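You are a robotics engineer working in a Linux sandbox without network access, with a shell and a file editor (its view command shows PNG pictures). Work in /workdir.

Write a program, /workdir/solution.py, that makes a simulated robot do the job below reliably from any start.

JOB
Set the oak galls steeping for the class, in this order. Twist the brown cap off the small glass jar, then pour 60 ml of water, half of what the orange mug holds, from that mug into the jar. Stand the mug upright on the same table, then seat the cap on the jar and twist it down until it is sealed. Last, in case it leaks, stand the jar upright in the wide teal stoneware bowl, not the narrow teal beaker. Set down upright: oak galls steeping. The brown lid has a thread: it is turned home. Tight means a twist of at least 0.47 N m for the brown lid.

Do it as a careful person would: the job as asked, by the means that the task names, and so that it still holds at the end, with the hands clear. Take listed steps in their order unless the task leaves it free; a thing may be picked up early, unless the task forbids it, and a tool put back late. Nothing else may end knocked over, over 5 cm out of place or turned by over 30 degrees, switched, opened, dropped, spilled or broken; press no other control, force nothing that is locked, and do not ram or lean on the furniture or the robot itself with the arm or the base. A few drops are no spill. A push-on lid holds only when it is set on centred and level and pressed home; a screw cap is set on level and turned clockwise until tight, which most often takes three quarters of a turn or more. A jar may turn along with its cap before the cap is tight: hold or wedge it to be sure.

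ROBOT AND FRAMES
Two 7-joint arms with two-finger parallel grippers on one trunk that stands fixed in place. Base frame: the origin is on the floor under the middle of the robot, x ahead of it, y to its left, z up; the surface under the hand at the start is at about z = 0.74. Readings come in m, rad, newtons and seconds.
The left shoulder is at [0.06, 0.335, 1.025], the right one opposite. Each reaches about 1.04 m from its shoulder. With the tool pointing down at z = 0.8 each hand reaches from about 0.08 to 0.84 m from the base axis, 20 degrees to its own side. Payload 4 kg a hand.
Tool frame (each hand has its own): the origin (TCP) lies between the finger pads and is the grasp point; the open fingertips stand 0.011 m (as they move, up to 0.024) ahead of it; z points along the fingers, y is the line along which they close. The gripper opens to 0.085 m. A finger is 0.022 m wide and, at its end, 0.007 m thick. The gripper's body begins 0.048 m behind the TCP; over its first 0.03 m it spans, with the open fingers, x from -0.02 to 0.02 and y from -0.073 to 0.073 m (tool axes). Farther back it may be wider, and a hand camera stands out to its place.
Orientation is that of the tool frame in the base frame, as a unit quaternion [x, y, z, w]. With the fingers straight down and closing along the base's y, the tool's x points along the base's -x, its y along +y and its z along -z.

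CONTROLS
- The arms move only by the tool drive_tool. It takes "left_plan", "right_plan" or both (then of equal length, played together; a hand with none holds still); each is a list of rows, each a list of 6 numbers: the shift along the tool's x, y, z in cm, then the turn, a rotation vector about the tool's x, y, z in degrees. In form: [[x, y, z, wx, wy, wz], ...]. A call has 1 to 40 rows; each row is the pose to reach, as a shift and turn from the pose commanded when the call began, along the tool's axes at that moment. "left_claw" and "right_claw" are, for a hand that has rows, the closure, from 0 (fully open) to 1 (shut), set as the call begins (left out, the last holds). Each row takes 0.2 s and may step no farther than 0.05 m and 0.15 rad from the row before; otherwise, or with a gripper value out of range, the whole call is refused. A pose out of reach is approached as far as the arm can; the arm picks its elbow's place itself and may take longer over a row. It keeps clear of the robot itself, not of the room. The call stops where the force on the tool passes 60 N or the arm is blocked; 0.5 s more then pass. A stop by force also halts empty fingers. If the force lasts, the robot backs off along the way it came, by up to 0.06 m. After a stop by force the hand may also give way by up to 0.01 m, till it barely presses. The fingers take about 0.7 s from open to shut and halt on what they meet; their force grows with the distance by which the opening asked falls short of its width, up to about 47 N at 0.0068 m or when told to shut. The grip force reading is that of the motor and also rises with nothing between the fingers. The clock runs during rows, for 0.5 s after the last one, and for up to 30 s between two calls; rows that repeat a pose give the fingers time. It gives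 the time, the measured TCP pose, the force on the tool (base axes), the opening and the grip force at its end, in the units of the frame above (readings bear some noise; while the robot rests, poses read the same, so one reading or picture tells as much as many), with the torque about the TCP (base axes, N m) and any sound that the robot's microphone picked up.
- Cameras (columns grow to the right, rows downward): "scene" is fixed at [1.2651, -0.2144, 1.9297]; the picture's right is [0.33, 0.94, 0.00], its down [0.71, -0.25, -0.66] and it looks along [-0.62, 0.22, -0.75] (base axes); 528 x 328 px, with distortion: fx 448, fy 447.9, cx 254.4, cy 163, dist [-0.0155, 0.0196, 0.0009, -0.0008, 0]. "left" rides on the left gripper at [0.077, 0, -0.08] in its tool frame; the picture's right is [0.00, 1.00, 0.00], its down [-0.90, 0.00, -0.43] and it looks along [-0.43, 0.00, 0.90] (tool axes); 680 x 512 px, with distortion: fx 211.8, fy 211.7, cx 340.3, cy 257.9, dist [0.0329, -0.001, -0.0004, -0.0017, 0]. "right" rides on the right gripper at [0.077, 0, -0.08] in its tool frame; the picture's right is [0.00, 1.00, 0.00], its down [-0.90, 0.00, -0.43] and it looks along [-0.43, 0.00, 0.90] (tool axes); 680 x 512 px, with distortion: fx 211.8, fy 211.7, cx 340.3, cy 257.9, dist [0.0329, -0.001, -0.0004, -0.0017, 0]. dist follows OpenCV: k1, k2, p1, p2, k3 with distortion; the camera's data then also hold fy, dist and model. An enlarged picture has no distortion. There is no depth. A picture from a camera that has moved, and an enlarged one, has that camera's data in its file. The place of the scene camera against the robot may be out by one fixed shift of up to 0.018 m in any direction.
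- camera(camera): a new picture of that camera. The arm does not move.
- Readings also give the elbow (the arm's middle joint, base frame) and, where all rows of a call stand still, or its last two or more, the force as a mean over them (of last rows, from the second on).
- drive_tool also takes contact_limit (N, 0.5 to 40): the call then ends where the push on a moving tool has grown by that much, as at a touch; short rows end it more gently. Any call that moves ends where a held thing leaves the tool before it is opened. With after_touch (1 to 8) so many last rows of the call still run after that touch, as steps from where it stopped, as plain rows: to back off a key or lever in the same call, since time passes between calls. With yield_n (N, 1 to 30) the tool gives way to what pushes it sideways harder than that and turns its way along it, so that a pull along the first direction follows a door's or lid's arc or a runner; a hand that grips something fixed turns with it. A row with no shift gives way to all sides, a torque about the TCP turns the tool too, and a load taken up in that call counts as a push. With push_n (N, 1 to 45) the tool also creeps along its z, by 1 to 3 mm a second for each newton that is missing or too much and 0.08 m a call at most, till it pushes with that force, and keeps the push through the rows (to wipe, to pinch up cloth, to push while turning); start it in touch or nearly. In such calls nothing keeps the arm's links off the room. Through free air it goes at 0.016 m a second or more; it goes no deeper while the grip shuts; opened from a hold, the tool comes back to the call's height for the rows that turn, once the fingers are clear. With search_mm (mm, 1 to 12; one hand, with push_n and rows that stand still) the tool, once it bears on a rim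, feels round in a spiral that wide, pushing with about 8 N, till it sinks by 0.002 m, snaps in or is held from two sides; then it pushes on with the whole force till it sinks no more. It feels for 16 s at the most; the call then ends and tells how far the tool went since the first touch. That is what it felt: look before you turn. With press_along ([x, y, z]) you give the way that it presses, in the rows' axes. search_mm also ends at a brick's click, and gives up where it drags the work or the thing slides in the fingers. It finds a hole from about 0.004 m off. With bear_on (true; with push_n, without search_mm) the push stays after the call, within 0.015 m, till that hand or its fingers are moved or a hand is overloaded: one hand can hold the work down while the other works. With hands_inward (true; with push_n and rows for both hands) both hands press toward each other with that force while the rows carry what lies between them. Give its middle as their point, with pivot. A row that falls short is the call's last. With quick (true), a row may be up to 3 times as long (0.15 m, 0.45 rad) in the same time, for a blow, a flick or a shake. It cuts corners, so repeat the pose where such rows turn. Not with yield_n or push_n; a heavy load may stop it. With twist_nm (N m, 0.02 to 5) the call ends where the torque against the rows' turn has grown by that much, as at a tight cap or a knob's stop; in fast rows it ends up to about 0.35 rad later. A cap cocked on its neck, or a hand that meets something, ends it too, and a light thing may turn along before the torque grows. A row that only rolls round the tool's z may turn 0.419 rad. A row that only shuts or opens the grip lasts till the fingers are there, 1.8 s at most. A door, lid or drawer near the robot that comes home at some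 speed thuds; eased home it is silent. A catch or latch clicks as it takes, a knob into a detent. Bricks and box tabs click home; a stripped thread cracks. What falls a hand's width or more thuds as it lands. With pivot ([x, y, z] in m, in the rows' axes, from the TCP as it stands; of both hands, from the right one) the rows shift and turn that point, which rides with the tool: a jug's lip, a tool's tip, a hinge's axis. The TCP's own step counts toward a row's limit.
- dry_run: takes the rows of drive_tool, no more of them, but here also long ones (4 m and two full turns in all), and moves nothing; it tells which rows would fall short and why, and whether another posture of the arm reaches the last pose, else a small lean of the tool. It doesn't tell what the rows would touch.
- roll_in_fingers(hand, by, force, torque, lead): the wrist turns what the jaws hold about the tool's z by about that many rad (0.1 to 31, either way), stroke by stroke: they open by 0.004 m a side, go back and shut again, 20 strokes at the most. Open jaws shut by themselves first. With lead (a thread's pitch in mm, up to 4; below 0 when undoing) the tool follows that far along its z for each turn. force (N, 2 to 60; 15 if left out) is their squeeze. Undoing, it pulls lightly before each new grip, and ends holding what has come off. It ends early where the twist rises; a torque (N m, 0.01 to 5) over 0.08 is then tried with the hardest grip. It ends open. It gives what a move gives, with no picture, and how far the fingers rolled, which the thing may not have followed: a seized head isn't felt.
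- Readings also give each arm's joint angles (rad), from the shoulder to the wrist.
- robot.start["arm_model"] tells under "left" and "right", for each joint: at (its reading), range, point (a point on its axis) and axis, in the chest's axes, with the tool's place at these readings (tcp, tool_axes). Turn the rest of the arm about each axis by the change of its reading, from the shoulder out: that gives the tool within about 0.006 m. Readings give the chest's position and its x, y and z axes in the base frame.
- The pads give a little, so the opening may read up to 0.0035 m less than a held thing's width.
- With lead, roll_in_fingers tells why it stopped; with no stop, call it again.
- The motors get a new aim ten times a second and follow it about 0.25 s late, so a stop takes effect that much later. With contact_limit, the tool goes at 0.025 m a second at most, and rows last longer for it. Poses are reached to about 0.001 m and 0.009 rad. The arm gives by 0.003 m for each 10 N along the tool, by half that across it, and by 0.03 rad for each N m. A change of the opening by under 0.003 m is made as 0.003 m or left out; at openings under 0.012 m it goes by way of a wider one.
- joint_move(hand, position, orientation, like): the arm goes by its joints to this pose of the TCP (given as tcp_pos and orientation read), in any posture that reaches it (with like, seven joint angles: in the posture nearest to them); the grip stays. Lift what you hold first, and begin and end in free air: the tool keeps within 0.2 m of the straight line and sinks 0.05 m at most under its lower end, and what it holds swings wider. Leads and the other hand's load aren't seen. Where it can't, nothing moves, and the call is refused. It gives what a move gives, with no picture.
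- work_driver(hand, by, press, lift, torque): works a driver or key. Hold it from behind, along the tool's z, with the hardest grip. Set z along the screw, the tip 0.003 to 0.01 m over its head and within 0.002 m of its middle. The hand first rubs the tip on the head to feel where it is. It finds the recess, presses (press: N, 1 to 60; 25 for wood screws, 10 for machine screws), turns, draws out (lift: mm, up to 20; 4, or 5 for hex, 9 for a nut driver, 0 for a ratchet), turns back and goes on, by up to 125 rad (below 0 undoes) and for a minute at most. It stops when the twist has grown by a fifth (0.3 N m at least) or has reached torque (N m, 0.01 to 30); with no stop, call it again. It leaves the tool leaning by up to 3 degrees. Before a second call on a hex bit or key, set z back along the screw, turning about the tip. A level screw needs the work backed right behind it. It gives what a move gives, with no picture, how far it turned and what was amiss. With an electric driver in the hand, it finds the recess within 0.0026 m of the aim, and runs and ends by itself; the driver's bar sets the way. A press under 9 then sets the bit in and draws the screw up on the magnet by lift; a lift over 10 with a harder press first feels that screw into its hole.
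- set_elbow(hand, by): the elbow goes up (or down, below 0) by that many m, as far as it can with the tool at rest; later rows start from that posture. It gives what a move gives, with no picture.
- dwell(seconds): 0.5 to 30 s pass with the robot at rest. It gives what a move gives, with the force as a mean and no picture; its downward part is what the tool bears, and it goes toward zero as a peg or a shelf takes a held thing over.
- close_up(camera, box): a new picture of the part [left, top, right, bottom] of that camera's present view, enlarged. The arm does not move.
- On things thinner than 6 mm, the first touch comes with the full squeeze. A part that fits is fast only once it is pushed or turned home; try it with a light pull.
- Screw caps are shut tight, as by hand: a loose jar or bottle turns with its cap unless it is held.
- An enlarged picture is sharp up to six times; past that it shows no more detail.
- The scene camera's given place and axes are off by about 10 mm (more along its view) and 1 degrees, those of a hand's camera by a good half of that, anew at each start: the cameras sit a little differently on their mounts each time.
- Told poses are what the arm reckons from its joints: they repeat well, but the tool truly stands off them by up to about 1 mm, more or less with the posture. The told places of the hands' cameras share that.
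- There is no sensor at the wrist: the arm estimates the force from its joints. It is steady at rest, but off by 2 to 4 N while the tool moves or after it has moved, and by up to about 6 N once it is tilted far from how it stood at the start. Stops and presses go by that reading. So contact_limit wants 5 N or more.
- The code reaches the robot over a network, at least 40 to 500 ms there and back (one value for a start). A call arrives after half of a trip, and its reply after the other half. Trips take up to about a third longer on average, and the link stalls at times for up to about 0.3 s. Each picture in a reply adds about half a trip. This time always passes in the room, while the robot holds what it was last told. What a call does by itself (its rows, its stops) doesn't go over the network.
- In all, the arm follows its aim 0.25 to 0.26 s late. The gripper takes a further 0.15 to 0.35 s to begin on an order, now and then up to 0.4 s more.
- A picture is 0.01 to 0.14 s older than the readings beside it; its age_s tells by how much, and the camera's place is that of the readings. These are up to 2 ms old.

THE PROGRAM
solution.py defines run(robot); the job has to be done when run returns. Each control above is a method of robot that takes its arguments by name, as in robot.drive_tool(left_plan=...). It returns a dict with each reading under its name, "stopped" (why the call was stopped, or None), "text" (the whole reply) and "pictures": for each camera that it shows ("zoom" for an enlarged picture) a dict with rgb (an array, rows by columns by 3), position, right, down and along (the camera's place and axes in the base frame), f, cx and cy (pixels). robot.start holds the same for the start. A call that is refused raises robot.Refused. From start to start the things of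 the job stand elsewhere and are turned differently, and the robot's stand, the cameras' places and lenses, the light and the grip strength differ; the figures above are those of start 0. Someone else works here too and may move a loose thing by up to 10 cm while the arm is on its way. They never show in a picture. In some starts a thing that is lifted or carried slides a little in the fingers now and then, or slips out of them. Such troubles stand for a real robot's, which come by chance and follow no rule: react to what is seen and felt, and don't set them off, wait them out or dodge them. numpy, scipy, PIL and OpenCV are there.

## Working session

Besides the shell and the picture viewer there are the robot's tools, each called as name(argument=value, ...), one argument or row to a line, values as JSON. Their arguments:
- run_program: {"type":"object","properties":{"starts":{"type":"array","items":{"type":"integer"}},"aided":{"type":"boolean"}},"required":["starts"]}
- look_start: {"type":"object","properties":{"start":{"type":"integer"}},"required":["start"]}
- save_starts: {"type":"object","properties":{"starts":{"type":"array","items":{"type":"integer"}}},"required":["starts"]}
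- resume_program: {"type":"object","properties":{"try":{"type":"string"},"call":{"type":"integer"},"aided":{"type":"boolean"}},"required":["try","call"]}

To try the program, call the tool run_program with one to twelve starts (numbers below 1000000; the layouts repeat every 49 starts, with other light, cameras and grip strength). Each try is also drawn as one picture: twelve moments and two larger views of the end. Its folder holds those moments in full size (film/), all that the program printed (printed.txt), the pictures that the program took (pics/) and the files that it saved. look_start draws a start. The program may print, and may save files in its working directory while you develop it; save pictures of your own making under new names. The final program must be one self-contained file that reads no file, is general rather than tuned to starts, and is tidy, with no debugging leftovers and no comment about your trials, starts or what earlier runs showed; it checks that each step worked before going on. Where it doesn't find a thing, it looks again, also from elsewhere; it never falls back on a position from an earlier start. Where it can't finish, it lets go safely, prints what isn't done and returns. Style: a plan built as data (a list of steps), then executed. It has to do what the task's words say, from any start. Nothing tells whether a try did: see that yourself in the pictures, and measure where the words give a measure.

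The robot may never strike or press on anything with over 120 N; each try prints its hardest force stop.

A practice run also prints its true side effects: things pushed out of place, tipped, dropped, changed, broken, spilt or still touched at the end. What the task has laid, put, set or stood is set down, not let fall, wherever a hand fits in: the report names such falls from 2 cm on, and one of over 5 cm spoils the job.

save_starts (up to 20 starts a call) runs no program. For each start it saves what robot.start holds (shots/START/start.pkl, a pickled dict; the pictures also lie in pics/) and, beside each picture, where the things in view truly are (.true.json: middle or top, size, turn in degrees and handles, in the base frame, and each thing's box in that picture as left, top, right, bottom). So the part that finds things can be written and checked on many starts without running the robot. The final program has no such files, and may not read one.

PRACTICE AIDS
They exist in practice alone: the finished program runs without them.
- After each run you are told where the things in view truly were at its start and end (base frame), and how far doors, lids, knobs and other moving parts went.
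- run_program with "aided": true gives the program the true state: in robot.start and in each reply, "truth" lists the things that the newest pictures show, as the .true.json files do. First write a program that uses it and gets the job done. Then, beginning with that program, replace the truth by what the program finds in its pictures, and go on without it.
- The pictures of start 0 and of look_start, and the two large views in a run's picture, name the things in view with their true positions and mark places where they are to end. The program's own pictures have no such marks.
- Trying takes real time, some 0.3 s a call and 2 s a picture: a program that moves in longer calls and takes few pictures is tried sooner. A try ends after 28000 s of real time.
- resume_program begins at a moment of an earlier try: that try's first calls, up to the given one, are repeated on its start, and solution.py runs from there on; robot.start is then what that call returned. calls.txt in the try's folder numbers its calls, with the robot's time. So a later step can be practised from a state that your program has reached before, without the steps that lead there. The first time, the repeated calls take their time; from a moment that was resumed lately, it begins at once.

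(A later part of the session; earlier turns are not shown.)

run_program(
  starts=[14,0],
  aided=true,
)

```text
start 14: the program ran to its end; ended at 490 s after 193 calls; force stops 0; side effects: gall jar/cap is still touched; picture: runs/029_start14/film.png
truly, at the start (base frame, m): oak gall jar middle [0.431, -0.117, 0.789], turned 166.0 degrees; mug middle [0.331, 0.215, 0.787], turned -91.0 degrees; stoneware bowl middle [0.602, -0.295, 0.786], turned -117.0 degrees; brown lid middle [0.431, -0.117, 0.834], turned 166.0 degrees; yarn ball middle [0.66, 0.192, 0.78], turned -120.0 degrees
truly, at the end (base frame, m): oak gall jar middle [0.458, 0.051, 0.789], turned 165.0 degrees; mug middle [0.3, 0.107, 0.787], turned 160.0 degrees; stoneware bowl middle [0.602, -0.295, 0.786], turned -117.0 degrees; brown lid middle [0.446, 0.06, 0.962], turned -66.0 degrees; yarn ball middle [0.325, 0.43, 0.78], turned -100.0 degrees; yarn ball middle [0.66, 0.192, 0.78], turned -120.0 degrees; yarn ball middle [0.78, 0.086, 0.78], turned 160.0 degrees; yarn ball middle [0.591, 0.542, 0.78], turned 160.0 degrees; yarn ball middle [0.391, 0.645, 0.78], turned 135.0 degrees; yarn ball middle [0.688, 0.437, 0.78], turned 180.0 degrees; yarn ball middle [0.727, 0.307, 0.78], turned 160.0 degrees; yarn ball middle [0.515, 0.66, 0.78], turned 145.0 degrees; yarn ball middle [0.822, -0.02, 0.78], turned 180.0 degrees; yarn ball middle [0.812, 0.191, 0.78], turned 130.0 degrees
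Setback in 'pour 60 ml into the jar and stand the mug upright': the jar is no longer where it was
Poured 59 ml of 122 ml, by the level in the mug.
Setback in 'seat the cap and twist it tight': the jar is no longer where it was
Setback in 'seat the cap and twist it tight': the jar is no longer where it was
Setback in 'seat the cap and twist it tight': the jar is not at its station
Setback in 'seat the cap and twist it tight': the jar is not at its station
Setback in 'seat the cap and twist it tight': the jar is not at its station
Not done: seat the cap and twist it tight; stand the jar in the bowl; take the hands clear.

start 0: the program ran to its end; ended at 479 s after 232 calls; force stops 0; side effects: gall jar/cap is still touched; picture: runs/029_start0/film.png
truly, at the start (base frame, m): oak gall jar middle [0.309, -0.022, 0.789], turned -60.0 degrees; mug middle [0.402, 0.128, 0.787], turned 113.0 degrees; far class table top [0.85, 0.225, 0.74], turned 180.0 degrees; stoneware bowl middle [0.525, -0.185, 0.786], turned -90.0 degrees; brown lid middle [0.309, -0.022, 0.834], turned -60.0 degrees
truly, at the end (base frame, m): oak gall jar middle [0.459, 0.049, 0.789], turned -57.0 degrees; mug middle [0.301, 0.107, 0.787], turned 150.0 degrees; far class table top [0.85, 0.225, 0.74], turned 180.0 degrees; stoneware bowl middle [0.525, -0.185, 0.786], turned -90.0 degrees; brown lid middle [0.451, 0.055, 0.943], turned 80.0 degrees; yarn ball middle [0.325, 0.48, 0.78], turned -100.0 degrees; yarn ball middle [0.66, 0.242, 0.78], turned -120.0 degrees; yarn ball middle [0.78, 0.136, 0.78], turned 160.0 degrees; yarn ball middle [0.591, 0.592, 0.78], turned 160.0 degrees; yarn ball middle [0.822, 0.03, 0.78], turned 180.0 degrees; yarn ball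 middle [0.688, 0.487, 0.78], turned 180.0 degrees; yarn ball middle [0.727, 0.357, 0.78], turned 160.0 degrees; yarn ball middle [0.391, 0.695, 0.78], turned 135.0 degrees; yarn ball middle [0.812, 0.241, 0.78], turned 130.0 degrees
Setback in 'pour 60 ml into the jar and stand the mug upright': the looks at the jar do not agree
Setback in 'pour 60 ml into the jar and stand the mug upright': the looks at the jar do not agree
Setback in 'pour 60 ml into the jar and stand the mug upright': the looks at the jar do not agree
Setback in 'pour 60 ml into the jar and stand the mug upright': the jar is no longer where it was
Poured 61 ml of 122 ml, by the level in the mug.
Setback in 'seat the cap and twist it tight': the jar is not at its station
Setback in 'seat the cap and twist it tight': the jar is no longer where it was
Setback in 'seat the cap and twist it tight': the jar is not at its station
Setback in 'seat the cap and twist it tight': the jar is not at its station
Setback in 'seat the cap and twist it tight': the jar is not at its station
Not done: seat the cap and twist it tight; stand the jar in the bowl; take the hands clear.
```

```bash
cd /workdir; ls; ls runs | tail; cat dev/main.py
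```

```text
dev
pics
runs
shots
solution.py
start0
028_start21
028_start31
028_start33
028_start38
028_start42
028_start44
028_start45
028_start48
029_start0
029_start14
"""Set the oak galls steeping: uncap the jar, pour 60 ml from the mug into it, seal it and stand it in the bowl.

The right hand works the cap and carries the jar. The left hand holds the jar against the twist and works the mug.
Everything is found with the hand cameras. Lengths are in metres, angles in degrees and volumes in millilitres.
"""
import itertools
from collections import namedtuple
from contextlib import contextmanager

import cv2
import numpy as np
from numpy.linalg import norm
from scipy.ndimage import gaussian_filter1d
from scipy.optimize import brentq, least_squares
from scipy.spatial.transform import Rotation

# ---------------------------------------------------------------- The job and its things

DOSE = 60
DOSE_TOLERANCE = 6
SEALING_TORQUE = 0.8        # N m; the job asks for 0.47 at least
THREAD_PITCH = 0.003

# A thing is known by a level circle on it, its rim. `edge` is the colour change across that rim, if it has one.
# `reach` is how far it sticks out from its axis; `sweep` is the same with the hand that carries it.
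Thing = namedtuple("Thing", "name rim_z rim_radius edge reach sweep grip_z width")
CAPPED_JAR = Thing("jar", 0.8405, 0.0293, None, 0.035, 0.055, 0.8485, 0.059)
OPEN_JAR = Thing("jar", 0.8225, 0.030, None, 0.035, 0.085, 0.800, 0.069)
MUG = Thing("mug", 0.835, 0.0384, (1, 0, -1), 0.078, 0.085, 0.810, 0.0775)
BOWL = Thing("bowl", 0.830, 0.0675, None, 0.070, None, None, None)

TABLE_Z = 0.74
JAR_MOUTH_Z = 0.838
BOWL_FLOOR = 0.007
MUG_BORE = 0.0355
MUG_FLOOR_Z = 0.7468

WORK_AREA = np.array([[0.30, -0.33], [0.49, 0.30]])     # the clear strip of table in front of the robot
CLUTTER_CORNER = np.array([0.60, -0.10])                # easel and yarn stand beyond it and to its left
JAR_STATION = np.array([0.46, 0.05])
MUG_STATION = np.array([0.315, 0.10])
HANDLE_HEADING = 150

SHOULDER = np.array([0.06, 0.335, 1.025])
HOVER = 0.11                # a hand waits and looks from this far above its grip
SAFE_Z = 0.92               # an empty hand clears all things of the job from here up


class Setback(Exception):
    """A step did not go as planned and may be tried again."""


def heading(degrees):
    return np.stack([np.cos(np.radians(degrees)), np.sin(np.radians(degrees))], -1)


def bearing(vector):
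    return np.degrees(np.arctan2(vector[1], vector[0]))


def wrap(degrees, period=360):
    return (degrees + period / 2) % period - period / 2


def at_height(xy, z):
    """Points from level positions and heights that broadcast against each other."""
    return np.stack(np.broadcast_arrays(xy[..., 0], xy[..., 1], z), -1)


def grid(low, high, step):
    return np.stack(np.meshgrid(np.arange(low[0], high[0], step), np.arange(low[1], high[1], step), indexing="ij"), -1)


# ---------------------------------------------------------------- Seeing

class View:
    """A picture with the geometry of its camera, corrected for how the camera really sits on its mount."""

    def __init__(self, picture, mount_error=np.zeros(6)):
        axes = np.array([picture["right"], picture["down"], picture["along"]]).T
        self.rgb = picture["rgb"].astype(np.float32)
        self.origin = picture["position"] + axes @ mount_error[:3]
        self.axes = axes @ Rotation.from_rotvec(mount_error[3:]).as_matrix()
        self.focal = np.array([picture["f"], picture.get("fy", picture["f"])])
        self.centre = np.array([picture["cx"], picture["cy"]])
        self.distortion = picture.get("dist", np.zeros(5))

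    def pixels(self, points):
        local = (points - self.origin) @ self.axes
        x, y = np.moveaxis(np.clip(local[..., :2] / np.maximum(local[..., 2:], 1e-3), -2.5, 2.5), -1, 0)
        k1, k2, p1, p2, k3 = self.distortion
        r2 = x * x + y * y
        gain = 1 + r2 * (k1 + r2 * (k2 + r2 * k3))
        bent = x * gain + 2 * p1 * x * y + p2 * (r2 + 2 * x * x), y * gain + p1 * (r2 + 2 * y * y) + 2 * p2 * x * y
        return np.stack(bent, -1) * self.focal + self.centre

    def colours(self, points):
        """The colours seen at an array of points; black outside the picture."""
        where = self.pixels(points).astype(np.float32).reshape(len(points), -1, 2)
        return cv2.remap(self.rgb, where, None, cv2.INTER_LINEAR).reshape(points.shape)

    def tones(self, points):
        """Colours on a scale on which the grain is about even from dark to bright."""
        return np.sqrt(self.colours(points) + 4)


def landmarks(view):
    """Features of the picture as if seen from straight above: their rays in the camera's axes, and signatures."""
    step = 0.0015
    points = at_height(grid(view.origin - 0.6, view.origin + 0.6, step), TABLE_Z)
    image = cv2.cvtColor(view.colours(points), cv2.COLOR_RGB2GRAY)
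    inside = cv2.erode(np.uint8(image > 0), np.ones((15, 15)))
    sift = cv2.SIFT_create(4000, contrastThreshold=0.01, enable_precise_upscale=True)
    keys, signatures = sift.detectAndCompute(np.uint8(image), inside)
    rays = (points[0, 0] + step * np.array([(key.pt[1], key.pt[0], 0) for key in keys]) - view.origin) @ view.axes
    return rays / norm(rays, axis=1, keepdims=True), np.sqrt(signatures)


def calibrate(pictures):
    """The shift and turn of a hand camera on its mount with which the rays to the same landmarks meet."""
    views = [View(picture) for picture in pictures]
    rays, signatures = zip(*map(landmarks, views))
    matches = [(i, j, rays[i][best.queryIdx], rays[j][best.trainIdx])
               for i, j in itertools.combinations(range(len(views)), 2)
               for best, second in cv2.BFMatcher().knnMatch(signatures[i], signatures[j], k=2)
               if best.distance < 0.85 * second.distance]
    first, second, ray_a, ray_b = map(np.array, zip(*matches))
    off_the_hand = norm(ray_a - ray_b, axis=1) > 0.03
    told_origins, told_axes = np.array([view.origin for view in views]), np.array([view.axes for view in views])

    def meet(error):
        """By what angle the two rays of each match miss each other, and at what height they come closest."""
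        origins, axes = told_origins + told_axes @ error[:3], told_axes @ Rotation.from_rotvec(error[3:]).as_matrix()
        a, b = np.einsum("nij,nj->ni", axes[first], ray_a), np.einsum("nij,nj->ni", axes[second], ray_b)
        base, normal = origins[second] - origins[first], np.cross(a, b)
        miss = (normal * base).sum(1) / np.hypot(norm(np.cross(base, a), axis=1), norm(np.cross(base, b), axis=1))
        distance = (np.cross(base, b) * normal).sum(1) / (normal * normal).sum(1)
        return miss, origins[first, 2] + distance * a[:, 2]

    error, usual = np.zeros(6), np.array([0.01, 0.01, 0.02, 0.02, 0.02, 0.02])
    for noise in (0.02, 0.008, 0.003, 0.0015, 0.0015):
        miss, height = meet(error)
        good = off_the_hand & (abs(miss) < 4 * noise) & (height > -0.3) & (height < 1.0)
        error = least_squares(lambda e: np.r_[meet(e)[0][good] / noise, e / usual], error,
                              x_scale=usual, loss="cauchy").x
    if good.sum() < 100:
        raise Setback("the pictures have too little in common to calibrate a camera")
    return error


def rim_evidence(view, thing, places, step):
    """For each place of a grid, how well the edges around it line up to the thing's rim: about 1 at best."""
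    colours = view.colours(at_height(places, thing.rim_z))
    seen = cv2.erode(np.uint8(colours.max(-1) > 0), np.ones((9, 9)))
    gx, gy = np.gradient(cv2.GaussianBlur(np.sqrt(colours + 4), (0, 0), 0.8), axis=(0, 1))
    weight = seen / (cv2.GaussianBlur((gx * gx + gy * gy).sum(-1), (0, 0), 1.0) + 0.02)
    size = int(thing.rim_radius / step) + 5
    x, y = np.mgrid[-size:size + 1, -size:size + 1]
    ring = np.exp(-0.5 * ((np.hypot(x, y) - thing.rim_radius / step) / 0.9) ** 2)
    ring, twice = ring / ring.sum(), 2 * np.arctan2(y, x)
    return (cv2.filter2D((gx * gx - gy * gy).sum(-1) * weight, -1, ring * np.cos(twice))
            + cv2.filter2D(2 * (gx * gy).sum(-1) * weight, -1, ring * np.sin(twice)))


def best_place(evidence, places, taken):
    """The place with the most evidence, away from those taken by other things; None if none is convincing."""
    for other in taken:
        evidence = np.where(norm(places - other, axis=-1) < 0.06, 0, evidence)
    best = np.unravel_index(evidence.argmax(), evidence.shape)
    return places[best] if evidence[best] > 0.4 else None


def spot(views, thing, taken):
    """Where on the table several wide views agree that the thing stands."""
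    places = grid((0.15, -0.55), (0.88, 0.50), 0.002)
    evidence = [cv2.dilate(rim_evidence(view, thing, places, 0.002), np.ones((3, 3))) for view in views]
    agreed = np.sort(evidence, 0)[-max(2, len(views) // 3):].mean(0)
    return best_place(cv2.GaussianBlur(agreed, (0, 0), 1), places, taken)


def fit_rim(view, thing, centre):
    """The centre and the apparent radius of the rim, from the sharpest edge along each of its spokes."""
    spokes, radius = heading(np.arange(0, 360, 3)), thing.rim_radius
    for band in (0.004, 0.0025, 0.002):
        radii = radius + np.arange(-band - 0.001, band + 0.001, 0.0001)
        tones = view.tones(at_height(centre + spokes[:, None] * radii[:, None], thing.rim_z))
        change = np.gradient(cv2.GaussianBlur(tones, (0, 0), sigmaX=3, sigmaY=0.7), axis=1)[:, 10:-10]
        strength = norm(change, axis=-1) if thing.edge is None else change @ thing.edge
        edge = centre + spokes * radii[10 + strength.argmax(1), None]
        *centre, radius = least_squares(lambda c: norm(edge - c[:2], axis=1) - c[2], np.r_[centre, radius],
                                        x_scale=0.001, loss="cauchy", f_scale=0.0005).x
    return np.array(centre), radius


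def locate(view, thing, near, taken):
    """The exact place of the thing in a close view; None if it is not there."""
    places = grid(near - 0.15, near + 0.15, 0.001)
    rough = best_place(rim_evidence(view, thing, places, 0.001), places, taken)
    return None if rough is None else fit_rim(view, thing, rough)[0]


def handle_heading(views, centre):
    """The way the mug's handle points: where a warm-coloured strap with two parallel edges leaves the mug."""
    ways = np.arange(360)[:, None, None]
    out, across = np.arange(0.051, 0.0705, 0.001)[:, None], np.arange(-0.009, 0.0091, 0.0005)
    top = np.interp(out, [0.048, 0.058, 0.065, 0.070], [0.818, 0.816, 0.810, 0.800])
    points = at_height(centre + heading(ways) * out[..., None] + heading(ways + 90) * across[:, None], top)
    scores = []
    for view in views:
        tones = view.tones(points)
        sideways, lengthways = tones[:, 1:, 4:] - tones[:, 1:, :-4], 2 * np.diff(tones, axis=1)[:, :, 2:-2]
        size = np.sqrt((sideways ** 2 + lengthways ** 2).sum(-1, keepdims=True))
        line = norm((sideways / (size + 1)).mean(1), axis=-1)
        red, green, blue = np.median(tones[:, :, 10:-10], axis=(1, 2)).T
        scores.append(np.minimum(line[:, :6].max(1), line[:, -6:].max(1)) * (red > 1.1 * blue) * (green > 1.04 * blue))
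    return float(gaussian_filter1d(np.sort(scores, 0)[-3:].mean(0), 2, mode="wrap").argmax())


def water_in_mug(view, centre):
    """The volume in the mug, from the height at which its warm-toned far wall gives way to grey water."""
    centre, radius = fit_rim(view, MUG, centre)
    far_wall = heading(bearing(centre - view.origin[:2]) + np.arange(-40, 41)) * MUG_BORE * radius / MUG.rim_radius
    heights = np.arange(0.82, MUG_FLOOR_Z, -0.0001)
    warmth = np.log(view.colours(at_height(centre + far_wall, heights[:, None])) + 10).mean(1) @ (1, -0.5, -0.5)
    level = heights[gaussian_filter1d(warmth, 8, order=1).argmin()]
    return 1e6 * np.pi * MUG_BORE ** 2 * (level - MUG_FLOOR_Z)


# ---------------------------------------------------------------- Poses and planning
# A pose is [x, y, z, yaw, lean, tip]. With all angles 0 the fingers point down and close along y. Yaw turns the hand
# about the vertical and counts whole turns, lean swings it about the closing line, and tip rolls it sideways.

def pose(xy, z, yaw, lean=0, tip=0):
    return np.array([*xy, z, yaw, lean, tip], float)


def turn_of(stance):
    return Rotation.from_euler("ZXY", [stance[3], stance[5], 180 + stance[4]], degrees=True)


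def raised(stance, by):
    return stance + [0, 0, by, 0, 0, 0]


def backed(stance, by):
    return stance - np.r_[turn_of(stance).apply([0, 0, by]), 0, 0, 0]


def between(start, goal, step=0.04, turn=7):
    """Evenly spaced poses that lead from the start to the goal."""
    count = max(1, norm((goal - start)[:3]) / step, abs((goal - start)[3:]).sum() / turn)
    return list(np.linspace(start, goal, int(np.ceil(count)) + 1)[1:])


def in_reach(side, stance):
    """Whether the arm on that side (1 left, -1 right) takes the pose with some play in its elbow and wrist."""
    wrist = backed(stance, 0.31)[:3] - SHOULDER * (1, side, 1)
    return 0.255 < norm(wrist) < 0.71 and 25 < side * (stance[3] - bearing(wrist)) < 335


def crowding(stance, others):
    """A cost for how near the fingers, knuckles and camera come to the clutter and to other things."""
    outline = [(0, 0.055, 0), (0, -0.055, 0), (0, 0.08, -0.04), (0, -0.08, -0.04), (0.1, 0.04, -0.1), (0.1, -0.04, -0.1)]
    points = stance[:3] + turn_of(stance).apply(outline)
    depths = [(points[:, :2] - CLUTTER_CORNER).min(1) + 0.06]
    depths += [(reach + 0.02 - norm(points[:, :2] - place, axis=1)) * (points[:, 2] < 0.86) for place, reach in others]
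    return ((np.maximum(depths, 0) / 0.05) ** 2).sum()


def route(start, goal, sweep, others):
    """The corners of the shortest way along the table that keeps clear of the other things; None if there is none."""
    entry = np.clip(start, *WORK_AREA)
    ways = [[start, entry, via, goal] for via in [(entry + goal) / 2, *grid(*WORK_AREA, 0.02).reshape(-1, 2)]]
    for way in sorted(ways, key=lambda way: norm(np.diff(way, axis=0), axis=1).sum()):
        points = np.concatenate(np.linspace(way[:-1], way[1:], 20))
        if all(norm(points - place, axis=1).min() > min(sweep + reach, norm(start - place), norm(goal - place)) - 0.002
               for place, reach in others):
            return way
    return None


def tilt_that_keeps(volume):
    """The tilt at which the mug holds just that volume."""
    x = np.linspace(-MUG_BORE, MUG_BORE, 400)
    strips = 2 * np.sqrt(MUG_BORE ** 2 - x ** 2) * (x[1] - x[0])

    def surplus(tilt):
        depths = MUG.rim_z - MUG_FLOOR_Z - (MUG_BORE - x) * np.tan(np.radians(tilt))
        return 1e6 * strips @ np.maximum(depths, 0) - volume

    return brentq(surplus, 0, 89)


def pouring_pose(grip, mug, jar, tilt):
    """The pose that tilts the gripped mug with its lip over the jar's mouth, as low as the hand clears the jar."""
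    forward = heading(grip[3] - 90)
    lip_in_hand = turn_of(grip).inv().apply(at_height(mug + MUG.rim_radius * forward, MUG.rim_z) - grip[:3])
< truncated lines 315-513 >
...y(self):
        self.place, views = {}, []
        for arm in (self.left, self.right):
            arm.unwind()
        for arm in (self.left, self.right):
            pictures = arm.scan(next(self.offsets))
            arm.mount_error = calibrate(pictures)
            views += [View(picture, arm.mount_error) for picture in pictures]
        for thing in (MUG, BOWL, self.jar):
            self.find(thing, views)

    # Carrying

    def make_way_for(self, arm):
        other = self.left if arm is self.right else self.right
        other.travel(other.home)

    def stances(self, arm, thing, goal):
        """The best poses to take the thing from above and to set it down at the goal; the mug turns to its heading."""
        start, others = self.place[thing.name], self.others(thing)
        if thing is MUG:
            turn = wrap(HANDLE_HEADING - self.handle)
            turns = [turn, turn - np.copysign(360, turn)]
        else:
            turns = range(-90, 91, 30)
        options = []
        for yaw, lean, turn in itertools.product(arm.side * np.arange(-30, 400, 10), (0, -20, 20), turns):
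            pick, put = pose(start, thing.grip_z, yaw, lean), pose(goal, thing.grip_z, yaw + turn, lean)
            askew = abs(wrap(yaw - self.handle, 180)) if thing is MUG else 0
            if askew <= 40 and all(in_reach(arm.side, raised(p, by)) for p in (pick, put) for by in (0, HOVER)):
                effort = abs(turn) / 500 + abs(lean) / 50 + askew / 200 + abs(yaw - arm.pose[3]) / 500
                options.append((crowding(pick, others) + crowding(put, others) + effort, pick, put))
        if not options:
            raise Setback(f"the {arm.name} arm cannot reach the {thing.name} or its goal")
        return min(options, key=lambda option: option[0])[1:]

    @contextmanager
    def carrying(self, arm, thing, goal):
        """Takes the thing from above and lets it go afterwards; after a setback it is first set down safely."""
        self.make_way_for(arm)
        self.inspect(arm, thing, lambda: raised(self.stances(arm, thing, goal)[0], HOVER))
        turn = wrap(HANDLE_HEADING - self.handle)
        pick = pose(self.place[thing.name], thing.grip_z, *arm.pose[3:5])
        put = self.stances(arm, thing, goal)[1]
        put[4] = pick[4]
        if thing is MUG:
            put[3] += wrap(pick[3] + turn - put[3])
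        arm.approach(pick)
        try:
            arm.grip(thing)
            yield pick, put
        except Setback:
            if arm.holds(thing) and arm.pose[2] > pick[2] + 0.02:
                arm.travel(raised(pick, HOVER))
            if arm.holds(thing):
                arm.feel(raised(arm.pose, pick[2] - arm.pose[2]))
            raise
        finally:
            self.place[thing.name] = arm.pose[:2]
            arm.release()
            arm.move(raised(arm.pose, thing.grip_z + HOVER - arm.pose[2]), step=0.02)

    def shift(self, arm, thing, goal):
        """Moves the thing to the goal: just clear of the table where there is a way, else over the other things."""
        with self.carrying(arm, thing, goal) as (pick, put):
            way = route(pick[:2], goal, thing.sweep, self.others(thing))
            if way is None:
                arm.move(raised(pick, HOVER), step=0.015)
                arm.check_load()
                arm.travel(raised(put, HOVER))
            else:
                yaws = np.interp([0, 0, 0.5, 1], [0, 1], [pick[3], put[3]])
                stops = [pose(xy, pick[2] + 0.004, yaw, pick[4]) for xy, yaw in zip(way, yaws)]
                arm.follow([p for a, b in zip([pick, *stops], stops) for p in between(a, b, step=0.015, turn=6)])
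            arm.check_load()
            if arm.feel(put) > 0.008:
                raise Setback(f"the {thing.name} met something on its way down")

    def stations(self):
        """Where jar and mug stand for the work: side by side in reach of both hands, and clear of the bowl."""
        for aside in np.arange(0, 0.15, 0.02):
            stations = np.array([JAR_STATION, MUG_STATION]) + (0, aside)
            if norm(stations - self.place["bowl"], axis=1).min() > 0.16:
                break
        return stations

    def misplaced(self):
        """Those of mug and jar that, as far as is known, are not at their stations."""
        jar_station, mug_station = self.stations()
        mug_off = norm(self.place["mug"] - mug_station) > 0.012 or abs(wrap(self.handle - HANDLE_HEADING)) > 10
        return [MUG] * bool(mug_off) + [self.jar] * bool(norm(self.place["jar"] - jar_station) > 0.012)

    def check_arranged(self):
        for thing in self.misplaced():
            raise Setback(f"the {thing.name} is not at its station")

    def arrange(self):
        """Brings mug and jar to their stations; the jar gives way first if it blocks the mug."""
        jar_station, mug_station = self.stations()
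        mug, bowl = self.place["mug"], self.place["bowl"]
        jar_arm = self.right if self.jar is CAPPED_JAR else self.left

        def lets_mug_by(jar):
            return norm(jar - mug_station) > 0.125 and route(mug, mug_station, MUG.sweep,
                                                             [(jar, self.jar.reach), (bowl, BOWL.reach)])

        if MUG in self.misplaced():
            if not lets_mug_by(self.place["jar"]):
                spots = sorted([jar_station, *grid(*WORK_AREA, 0.02).reshape(-1, 2)], key=lambda s: norm(s - jar_station))
                free = [s for s in spots if norm(s - np.array([mug, mug_station, bowl]), axis=1).min() > 0.14]
                self.shift(jar_arm, self.jar, next(filter(lets_mug_by, free), free[0]))
            self.shift(self.left, MUG, mug_station)
            self.inspect_mug()
        if self.misplaced() == [self.jar]:
            self.shift(jar_arm, self.jar, jar_station)
        self.check_arranged()

    # Working at the stations

    def inspect_mug(self):
        self.inspect(self.left, MUG, lambda: pose(self.place["mug"], MUG.grip_z + HOVER, HANDLE_HEADING - 90))

    def inspect_jar(self, yaw):
        self.inspect(self.right, self.jar, lambda: pose(self.place["jar"], CAPPED_JAR.grip_z + HOVER, yaw))

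    @contextmanager
    def beside(self, grip, gap):
        """Keeps the left hand ready, a gap behind a grip from the side, and withdraws it afterwards."""
        ready = backed(grip, gap)
        upright = pose(ready[:2], 0.96, ready[3])
        self.left.travel(upright)
        self.left.move(raised(ready, 0.12))
        try:
            self.left.approach(ready)
            yield
        finally:
            if self.left.load:
                self.left.release()
                self.left.move(pose(self.left.pose[:2], *grip[2:]), step=0.005)
                self.left.move(ready, step=0.01)
            self.left.move(raised(ready, 0.12), step=0.03)
            self.left.move(upright)

    @contextmanager
    def jar_held(self, yaw):
        """Holds the jar's body with the left hand, while the right hand starts above it at that yaw."""
        def grip():
            return backed(pose(self.place["jar"], 0.779, 270, -60), 0.008)

        self.make_way_for(self.right)
        self.inspect_jar(yaw)
        self.check_arranged()
        self.make_way_for(self.left)
        with self.beside(grip(), 0.05):
            try:
                self.right.travel(pose(self.place["jar"], CAPPED_JAR.grip_z + HOVER, yaw))
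                self.confirm(self.right, self.jar)
                self.left.approach(grip())
                self.left.grip(OPEN_JAR)
                found, _ = self.glance(self.right, self.jar)
                if found is None:
                    raise Setback("the held jar is not to be seen")
                self.place["jar"] = found
                yield
            finally:
                if self.jar is CAPPED_JAR:
                    self.right.release()
                self.right.travel(self.right.home)

    def unscrew(self):
        """With the jar held and the right hand around the cap: twists the cap off and lifts it."""
        for _ in range(5):
            self.right.regrip_cap(-140)
            if not self.right.twist(-40, turn=7):
                raise Setback("the cap does not turn")
        seat = self.right.pose
        if self.right.feel(raised(seat, 0.03)) > 0.002:
            self.right.move(seat, step=0.005)
            raise Setback("the cap has not come free")
        self.right.check_load()
        self.jar = OPEN_JAR
        self.right.move(pose(seat[:2], CAPPED_JAR.grip_z + HOVER, seat[3]), step=0.02)
        found, _ = self.glance(self.right, OPEN_JAR)
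        self.cap_seat = seat - (pose(self.place["jar"] if found is None else found, 0, 0))

    def uncap(self):
        if self.jar is OPEN_JAR:
            return
        self.arrange()
        with self.jar_held(-140):
            self.right.approach(pose(self.place["jar"], CAPPED_JAR.grip_z, -140))
            self.unscrew()

    def pour_once(self, keep):
        """Takes the mug with one finger through its handle, pours all but `keep` and stands it where it stood."""
        mug, jar, arm = self.place["mug"], self.place["jar"], self.left
        grip = backed(pose(mug, 0.793, self.handle - 90, 75), 0.003)
        first_drop, last_drop = tilt_that_keeps(self.water), tilt_that_keeps(keep)
        brink = first_drop - 5

        def tilts(start, end, step):
            count = int(np.ceil(abs(end - start) / step)) + 1
            return [pouring_pose(grip, mug, jar, tilt) for tilt in np.linspace(start, end, count)[1:]]

        self.right.travel(pose(jar + (-0.04, -0.22), 0.98, -15))
        with self.beside(grip, 0.065):
            self.confirm(arm, MUG)
            self.confirm(self.right, OPEN_JAR)
            arm.approach(grip)
            arm.grip(MUG)
            level = grip[5] - arm.measured()[5]
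            try:
                arm.move(raised(grip, 0.12), step=0.015)
                arm.check_load()
                arm.move(pouring_pose(grip, mug, jar, 0), step=0.015)
                arm.follow(tilts(0, brink, 3))
                arm.check_load()
                self.confirm(self.right, OPEN_JAR)
                last_drop += brink - arm.measured()[5] - level
                flow = tilts(brink, last_drop, 4)
                arm.follow(flow + flow[-1:] * 20 + tilts(last_drop, brink - 12, 6))
            finally:
                if arm.pose[5] > 3:
                    arm.play(tilts(arm.pose[5], 0, 3))
                    arm.play(between(arm.pose, raised(grip, 0.12), step=0.015))
                for height in (max(0, min(0.12, arm.pose[2] - grip[2])), 0):
                    arm.feel(raised(grip, height))

    def pour(self):
        for _ in range(3):
            self.make_way_for(self.right)
            self.inspect_jar(-40)
            self.make_way_for(self.left)
            self.inspect_mug()
            if self.misplaced():
                self.arrange()
                continue
            self.water_at_first = self.water_at_first or self.water
            if self.water_at_first - self.water < DOSE - DOSE_TOLERANCE:
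                self.pour_once(max(5, self.water_at_first - DOSE))
                self.inspect_mug()
            poured = self.water_at_first - self.water
            if poured >= DOSE - DOSE_TOLERANCE:
                print(f"Poured {poured:.0f} ml of {self.water_at_first:.0f} ml, by the level in the mug.")
                return
        raise Setback("the jar has not had its dose yet")

    def screw_down(self):
        """Turns the cap clockwise, stroke by stroke, until it resists; returns how far it turned."""
        turned = 0
        for _ in range(7):
            free = self.right.twist(-140, turn=2.5, twist_nm=SEALING_TORQUE)
            turned += -40 - self.right.pose[3]
            if not free:
                return turned
            self.right.regrip_cap(-40)
        raise Setback("the cap does not get tight")

    def seal(self):
        self.arrange()
        with self.jar_held(-40):
            if self.jar is OPEN_JAR:
                self.right.check_load()
                seat = self.cap_seat + pose(self.place["jar"], 0, 0)
                self.right.move(raised(seat, 0.02), step=0.02)
                self.right.feel(raised(seat, -0.004), step=0.002)
                if self.right.pose[2] > seat[2] + 0.002:
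                    raise Setback("the cap sits on the rim of the jar")
                self.jar = CAPPED_JAR
                if self.screw_down() < 150:
                    self.unscrew()
                    raise Setback("the cap jammed on its thread")
            else:
                self.right.approach(pose(self.place["jar"], CAPPED_JAR.grip_z, -40))
            for _ in range(3):
                self.right.regrip_cap(-40)
                if self.screw_down() < 45:
                    return
            raise Setback("the cap does not stay tight")

    def stand_in_bowl(self):
        arm, floor_z = self.right, CAPPED_JAR.grip_z + BOWL_FLOOR
        if norm(self.place["jar"] - self.place["bowl"]) > 0.02:
            with self.carrying(arm, CAPPED_JAR, self.place["bowl"]) as (pick, put):
                arm.move(raised(pick, HOVER), step=0.015)
                arm.check_load()
                self.inspect(arm, BOWL, lambda: pose(self.place["bowl"], floor_z + HOVER, *put[3:5]))
                arm.check_load()
                arm.move(pose(self.place["bowl"], floor_z + HOVER, *put[3:5]))
                if arm.feel(pose(self.place["bowl"], floor_z - 0.002, *put[3:5])) > 0.008:
                    raise Setback("the jar met something on its way into the bowl")
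                arm.check_load()
        found, _ = self.glance(arm, CAPPED_JAR._replace(name="bowl", rim_z=CAPPED_JAR.rim_z + BOWL_FLOOR))

    def clear_hands(self):
        for arm in (self.left, self.right):
            arm.travel(arm.home)


# ---------------------------------------------------------------- The plan

Step = namedtuple("Step", "what action tries")
PLAN = [
    Step("find the jar, the mug and the bowl", Job.survey, 3),
    Step("set mug and jar side by side", Job.arrange, 8),
    Step("twist the cap off the jar", Job.uncap, 4),
    Step("pour 60 ml into the jar and stand the mug upright", Job.pour, 8),
    Step("seat the cap and twist it tight", Job.seal, 5),
    Step("stand the jar in the bowl", Job.stand_in_bowl, 5),
    Step("take the hands clear", Job.clear_hands, 2),
]


def succeeds(step, job, refusal):
    for _ in range(step.tries):
        try:
            step.action(job)
            return True
        except (Setback, refusal) as trouble:
            print(f"Setback in '{step.what}': {trouble}")
    return False


def run(robot):
    job = Job(robot)
    for index, step in enumerate(PLAN):
        if not succeeds(step, job, robot.Refused):
            print("Not done: " + "; ".join(step.what for step in PLAN[index:]) + ".")
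            return
    print("The oak galls are steeping.")
```

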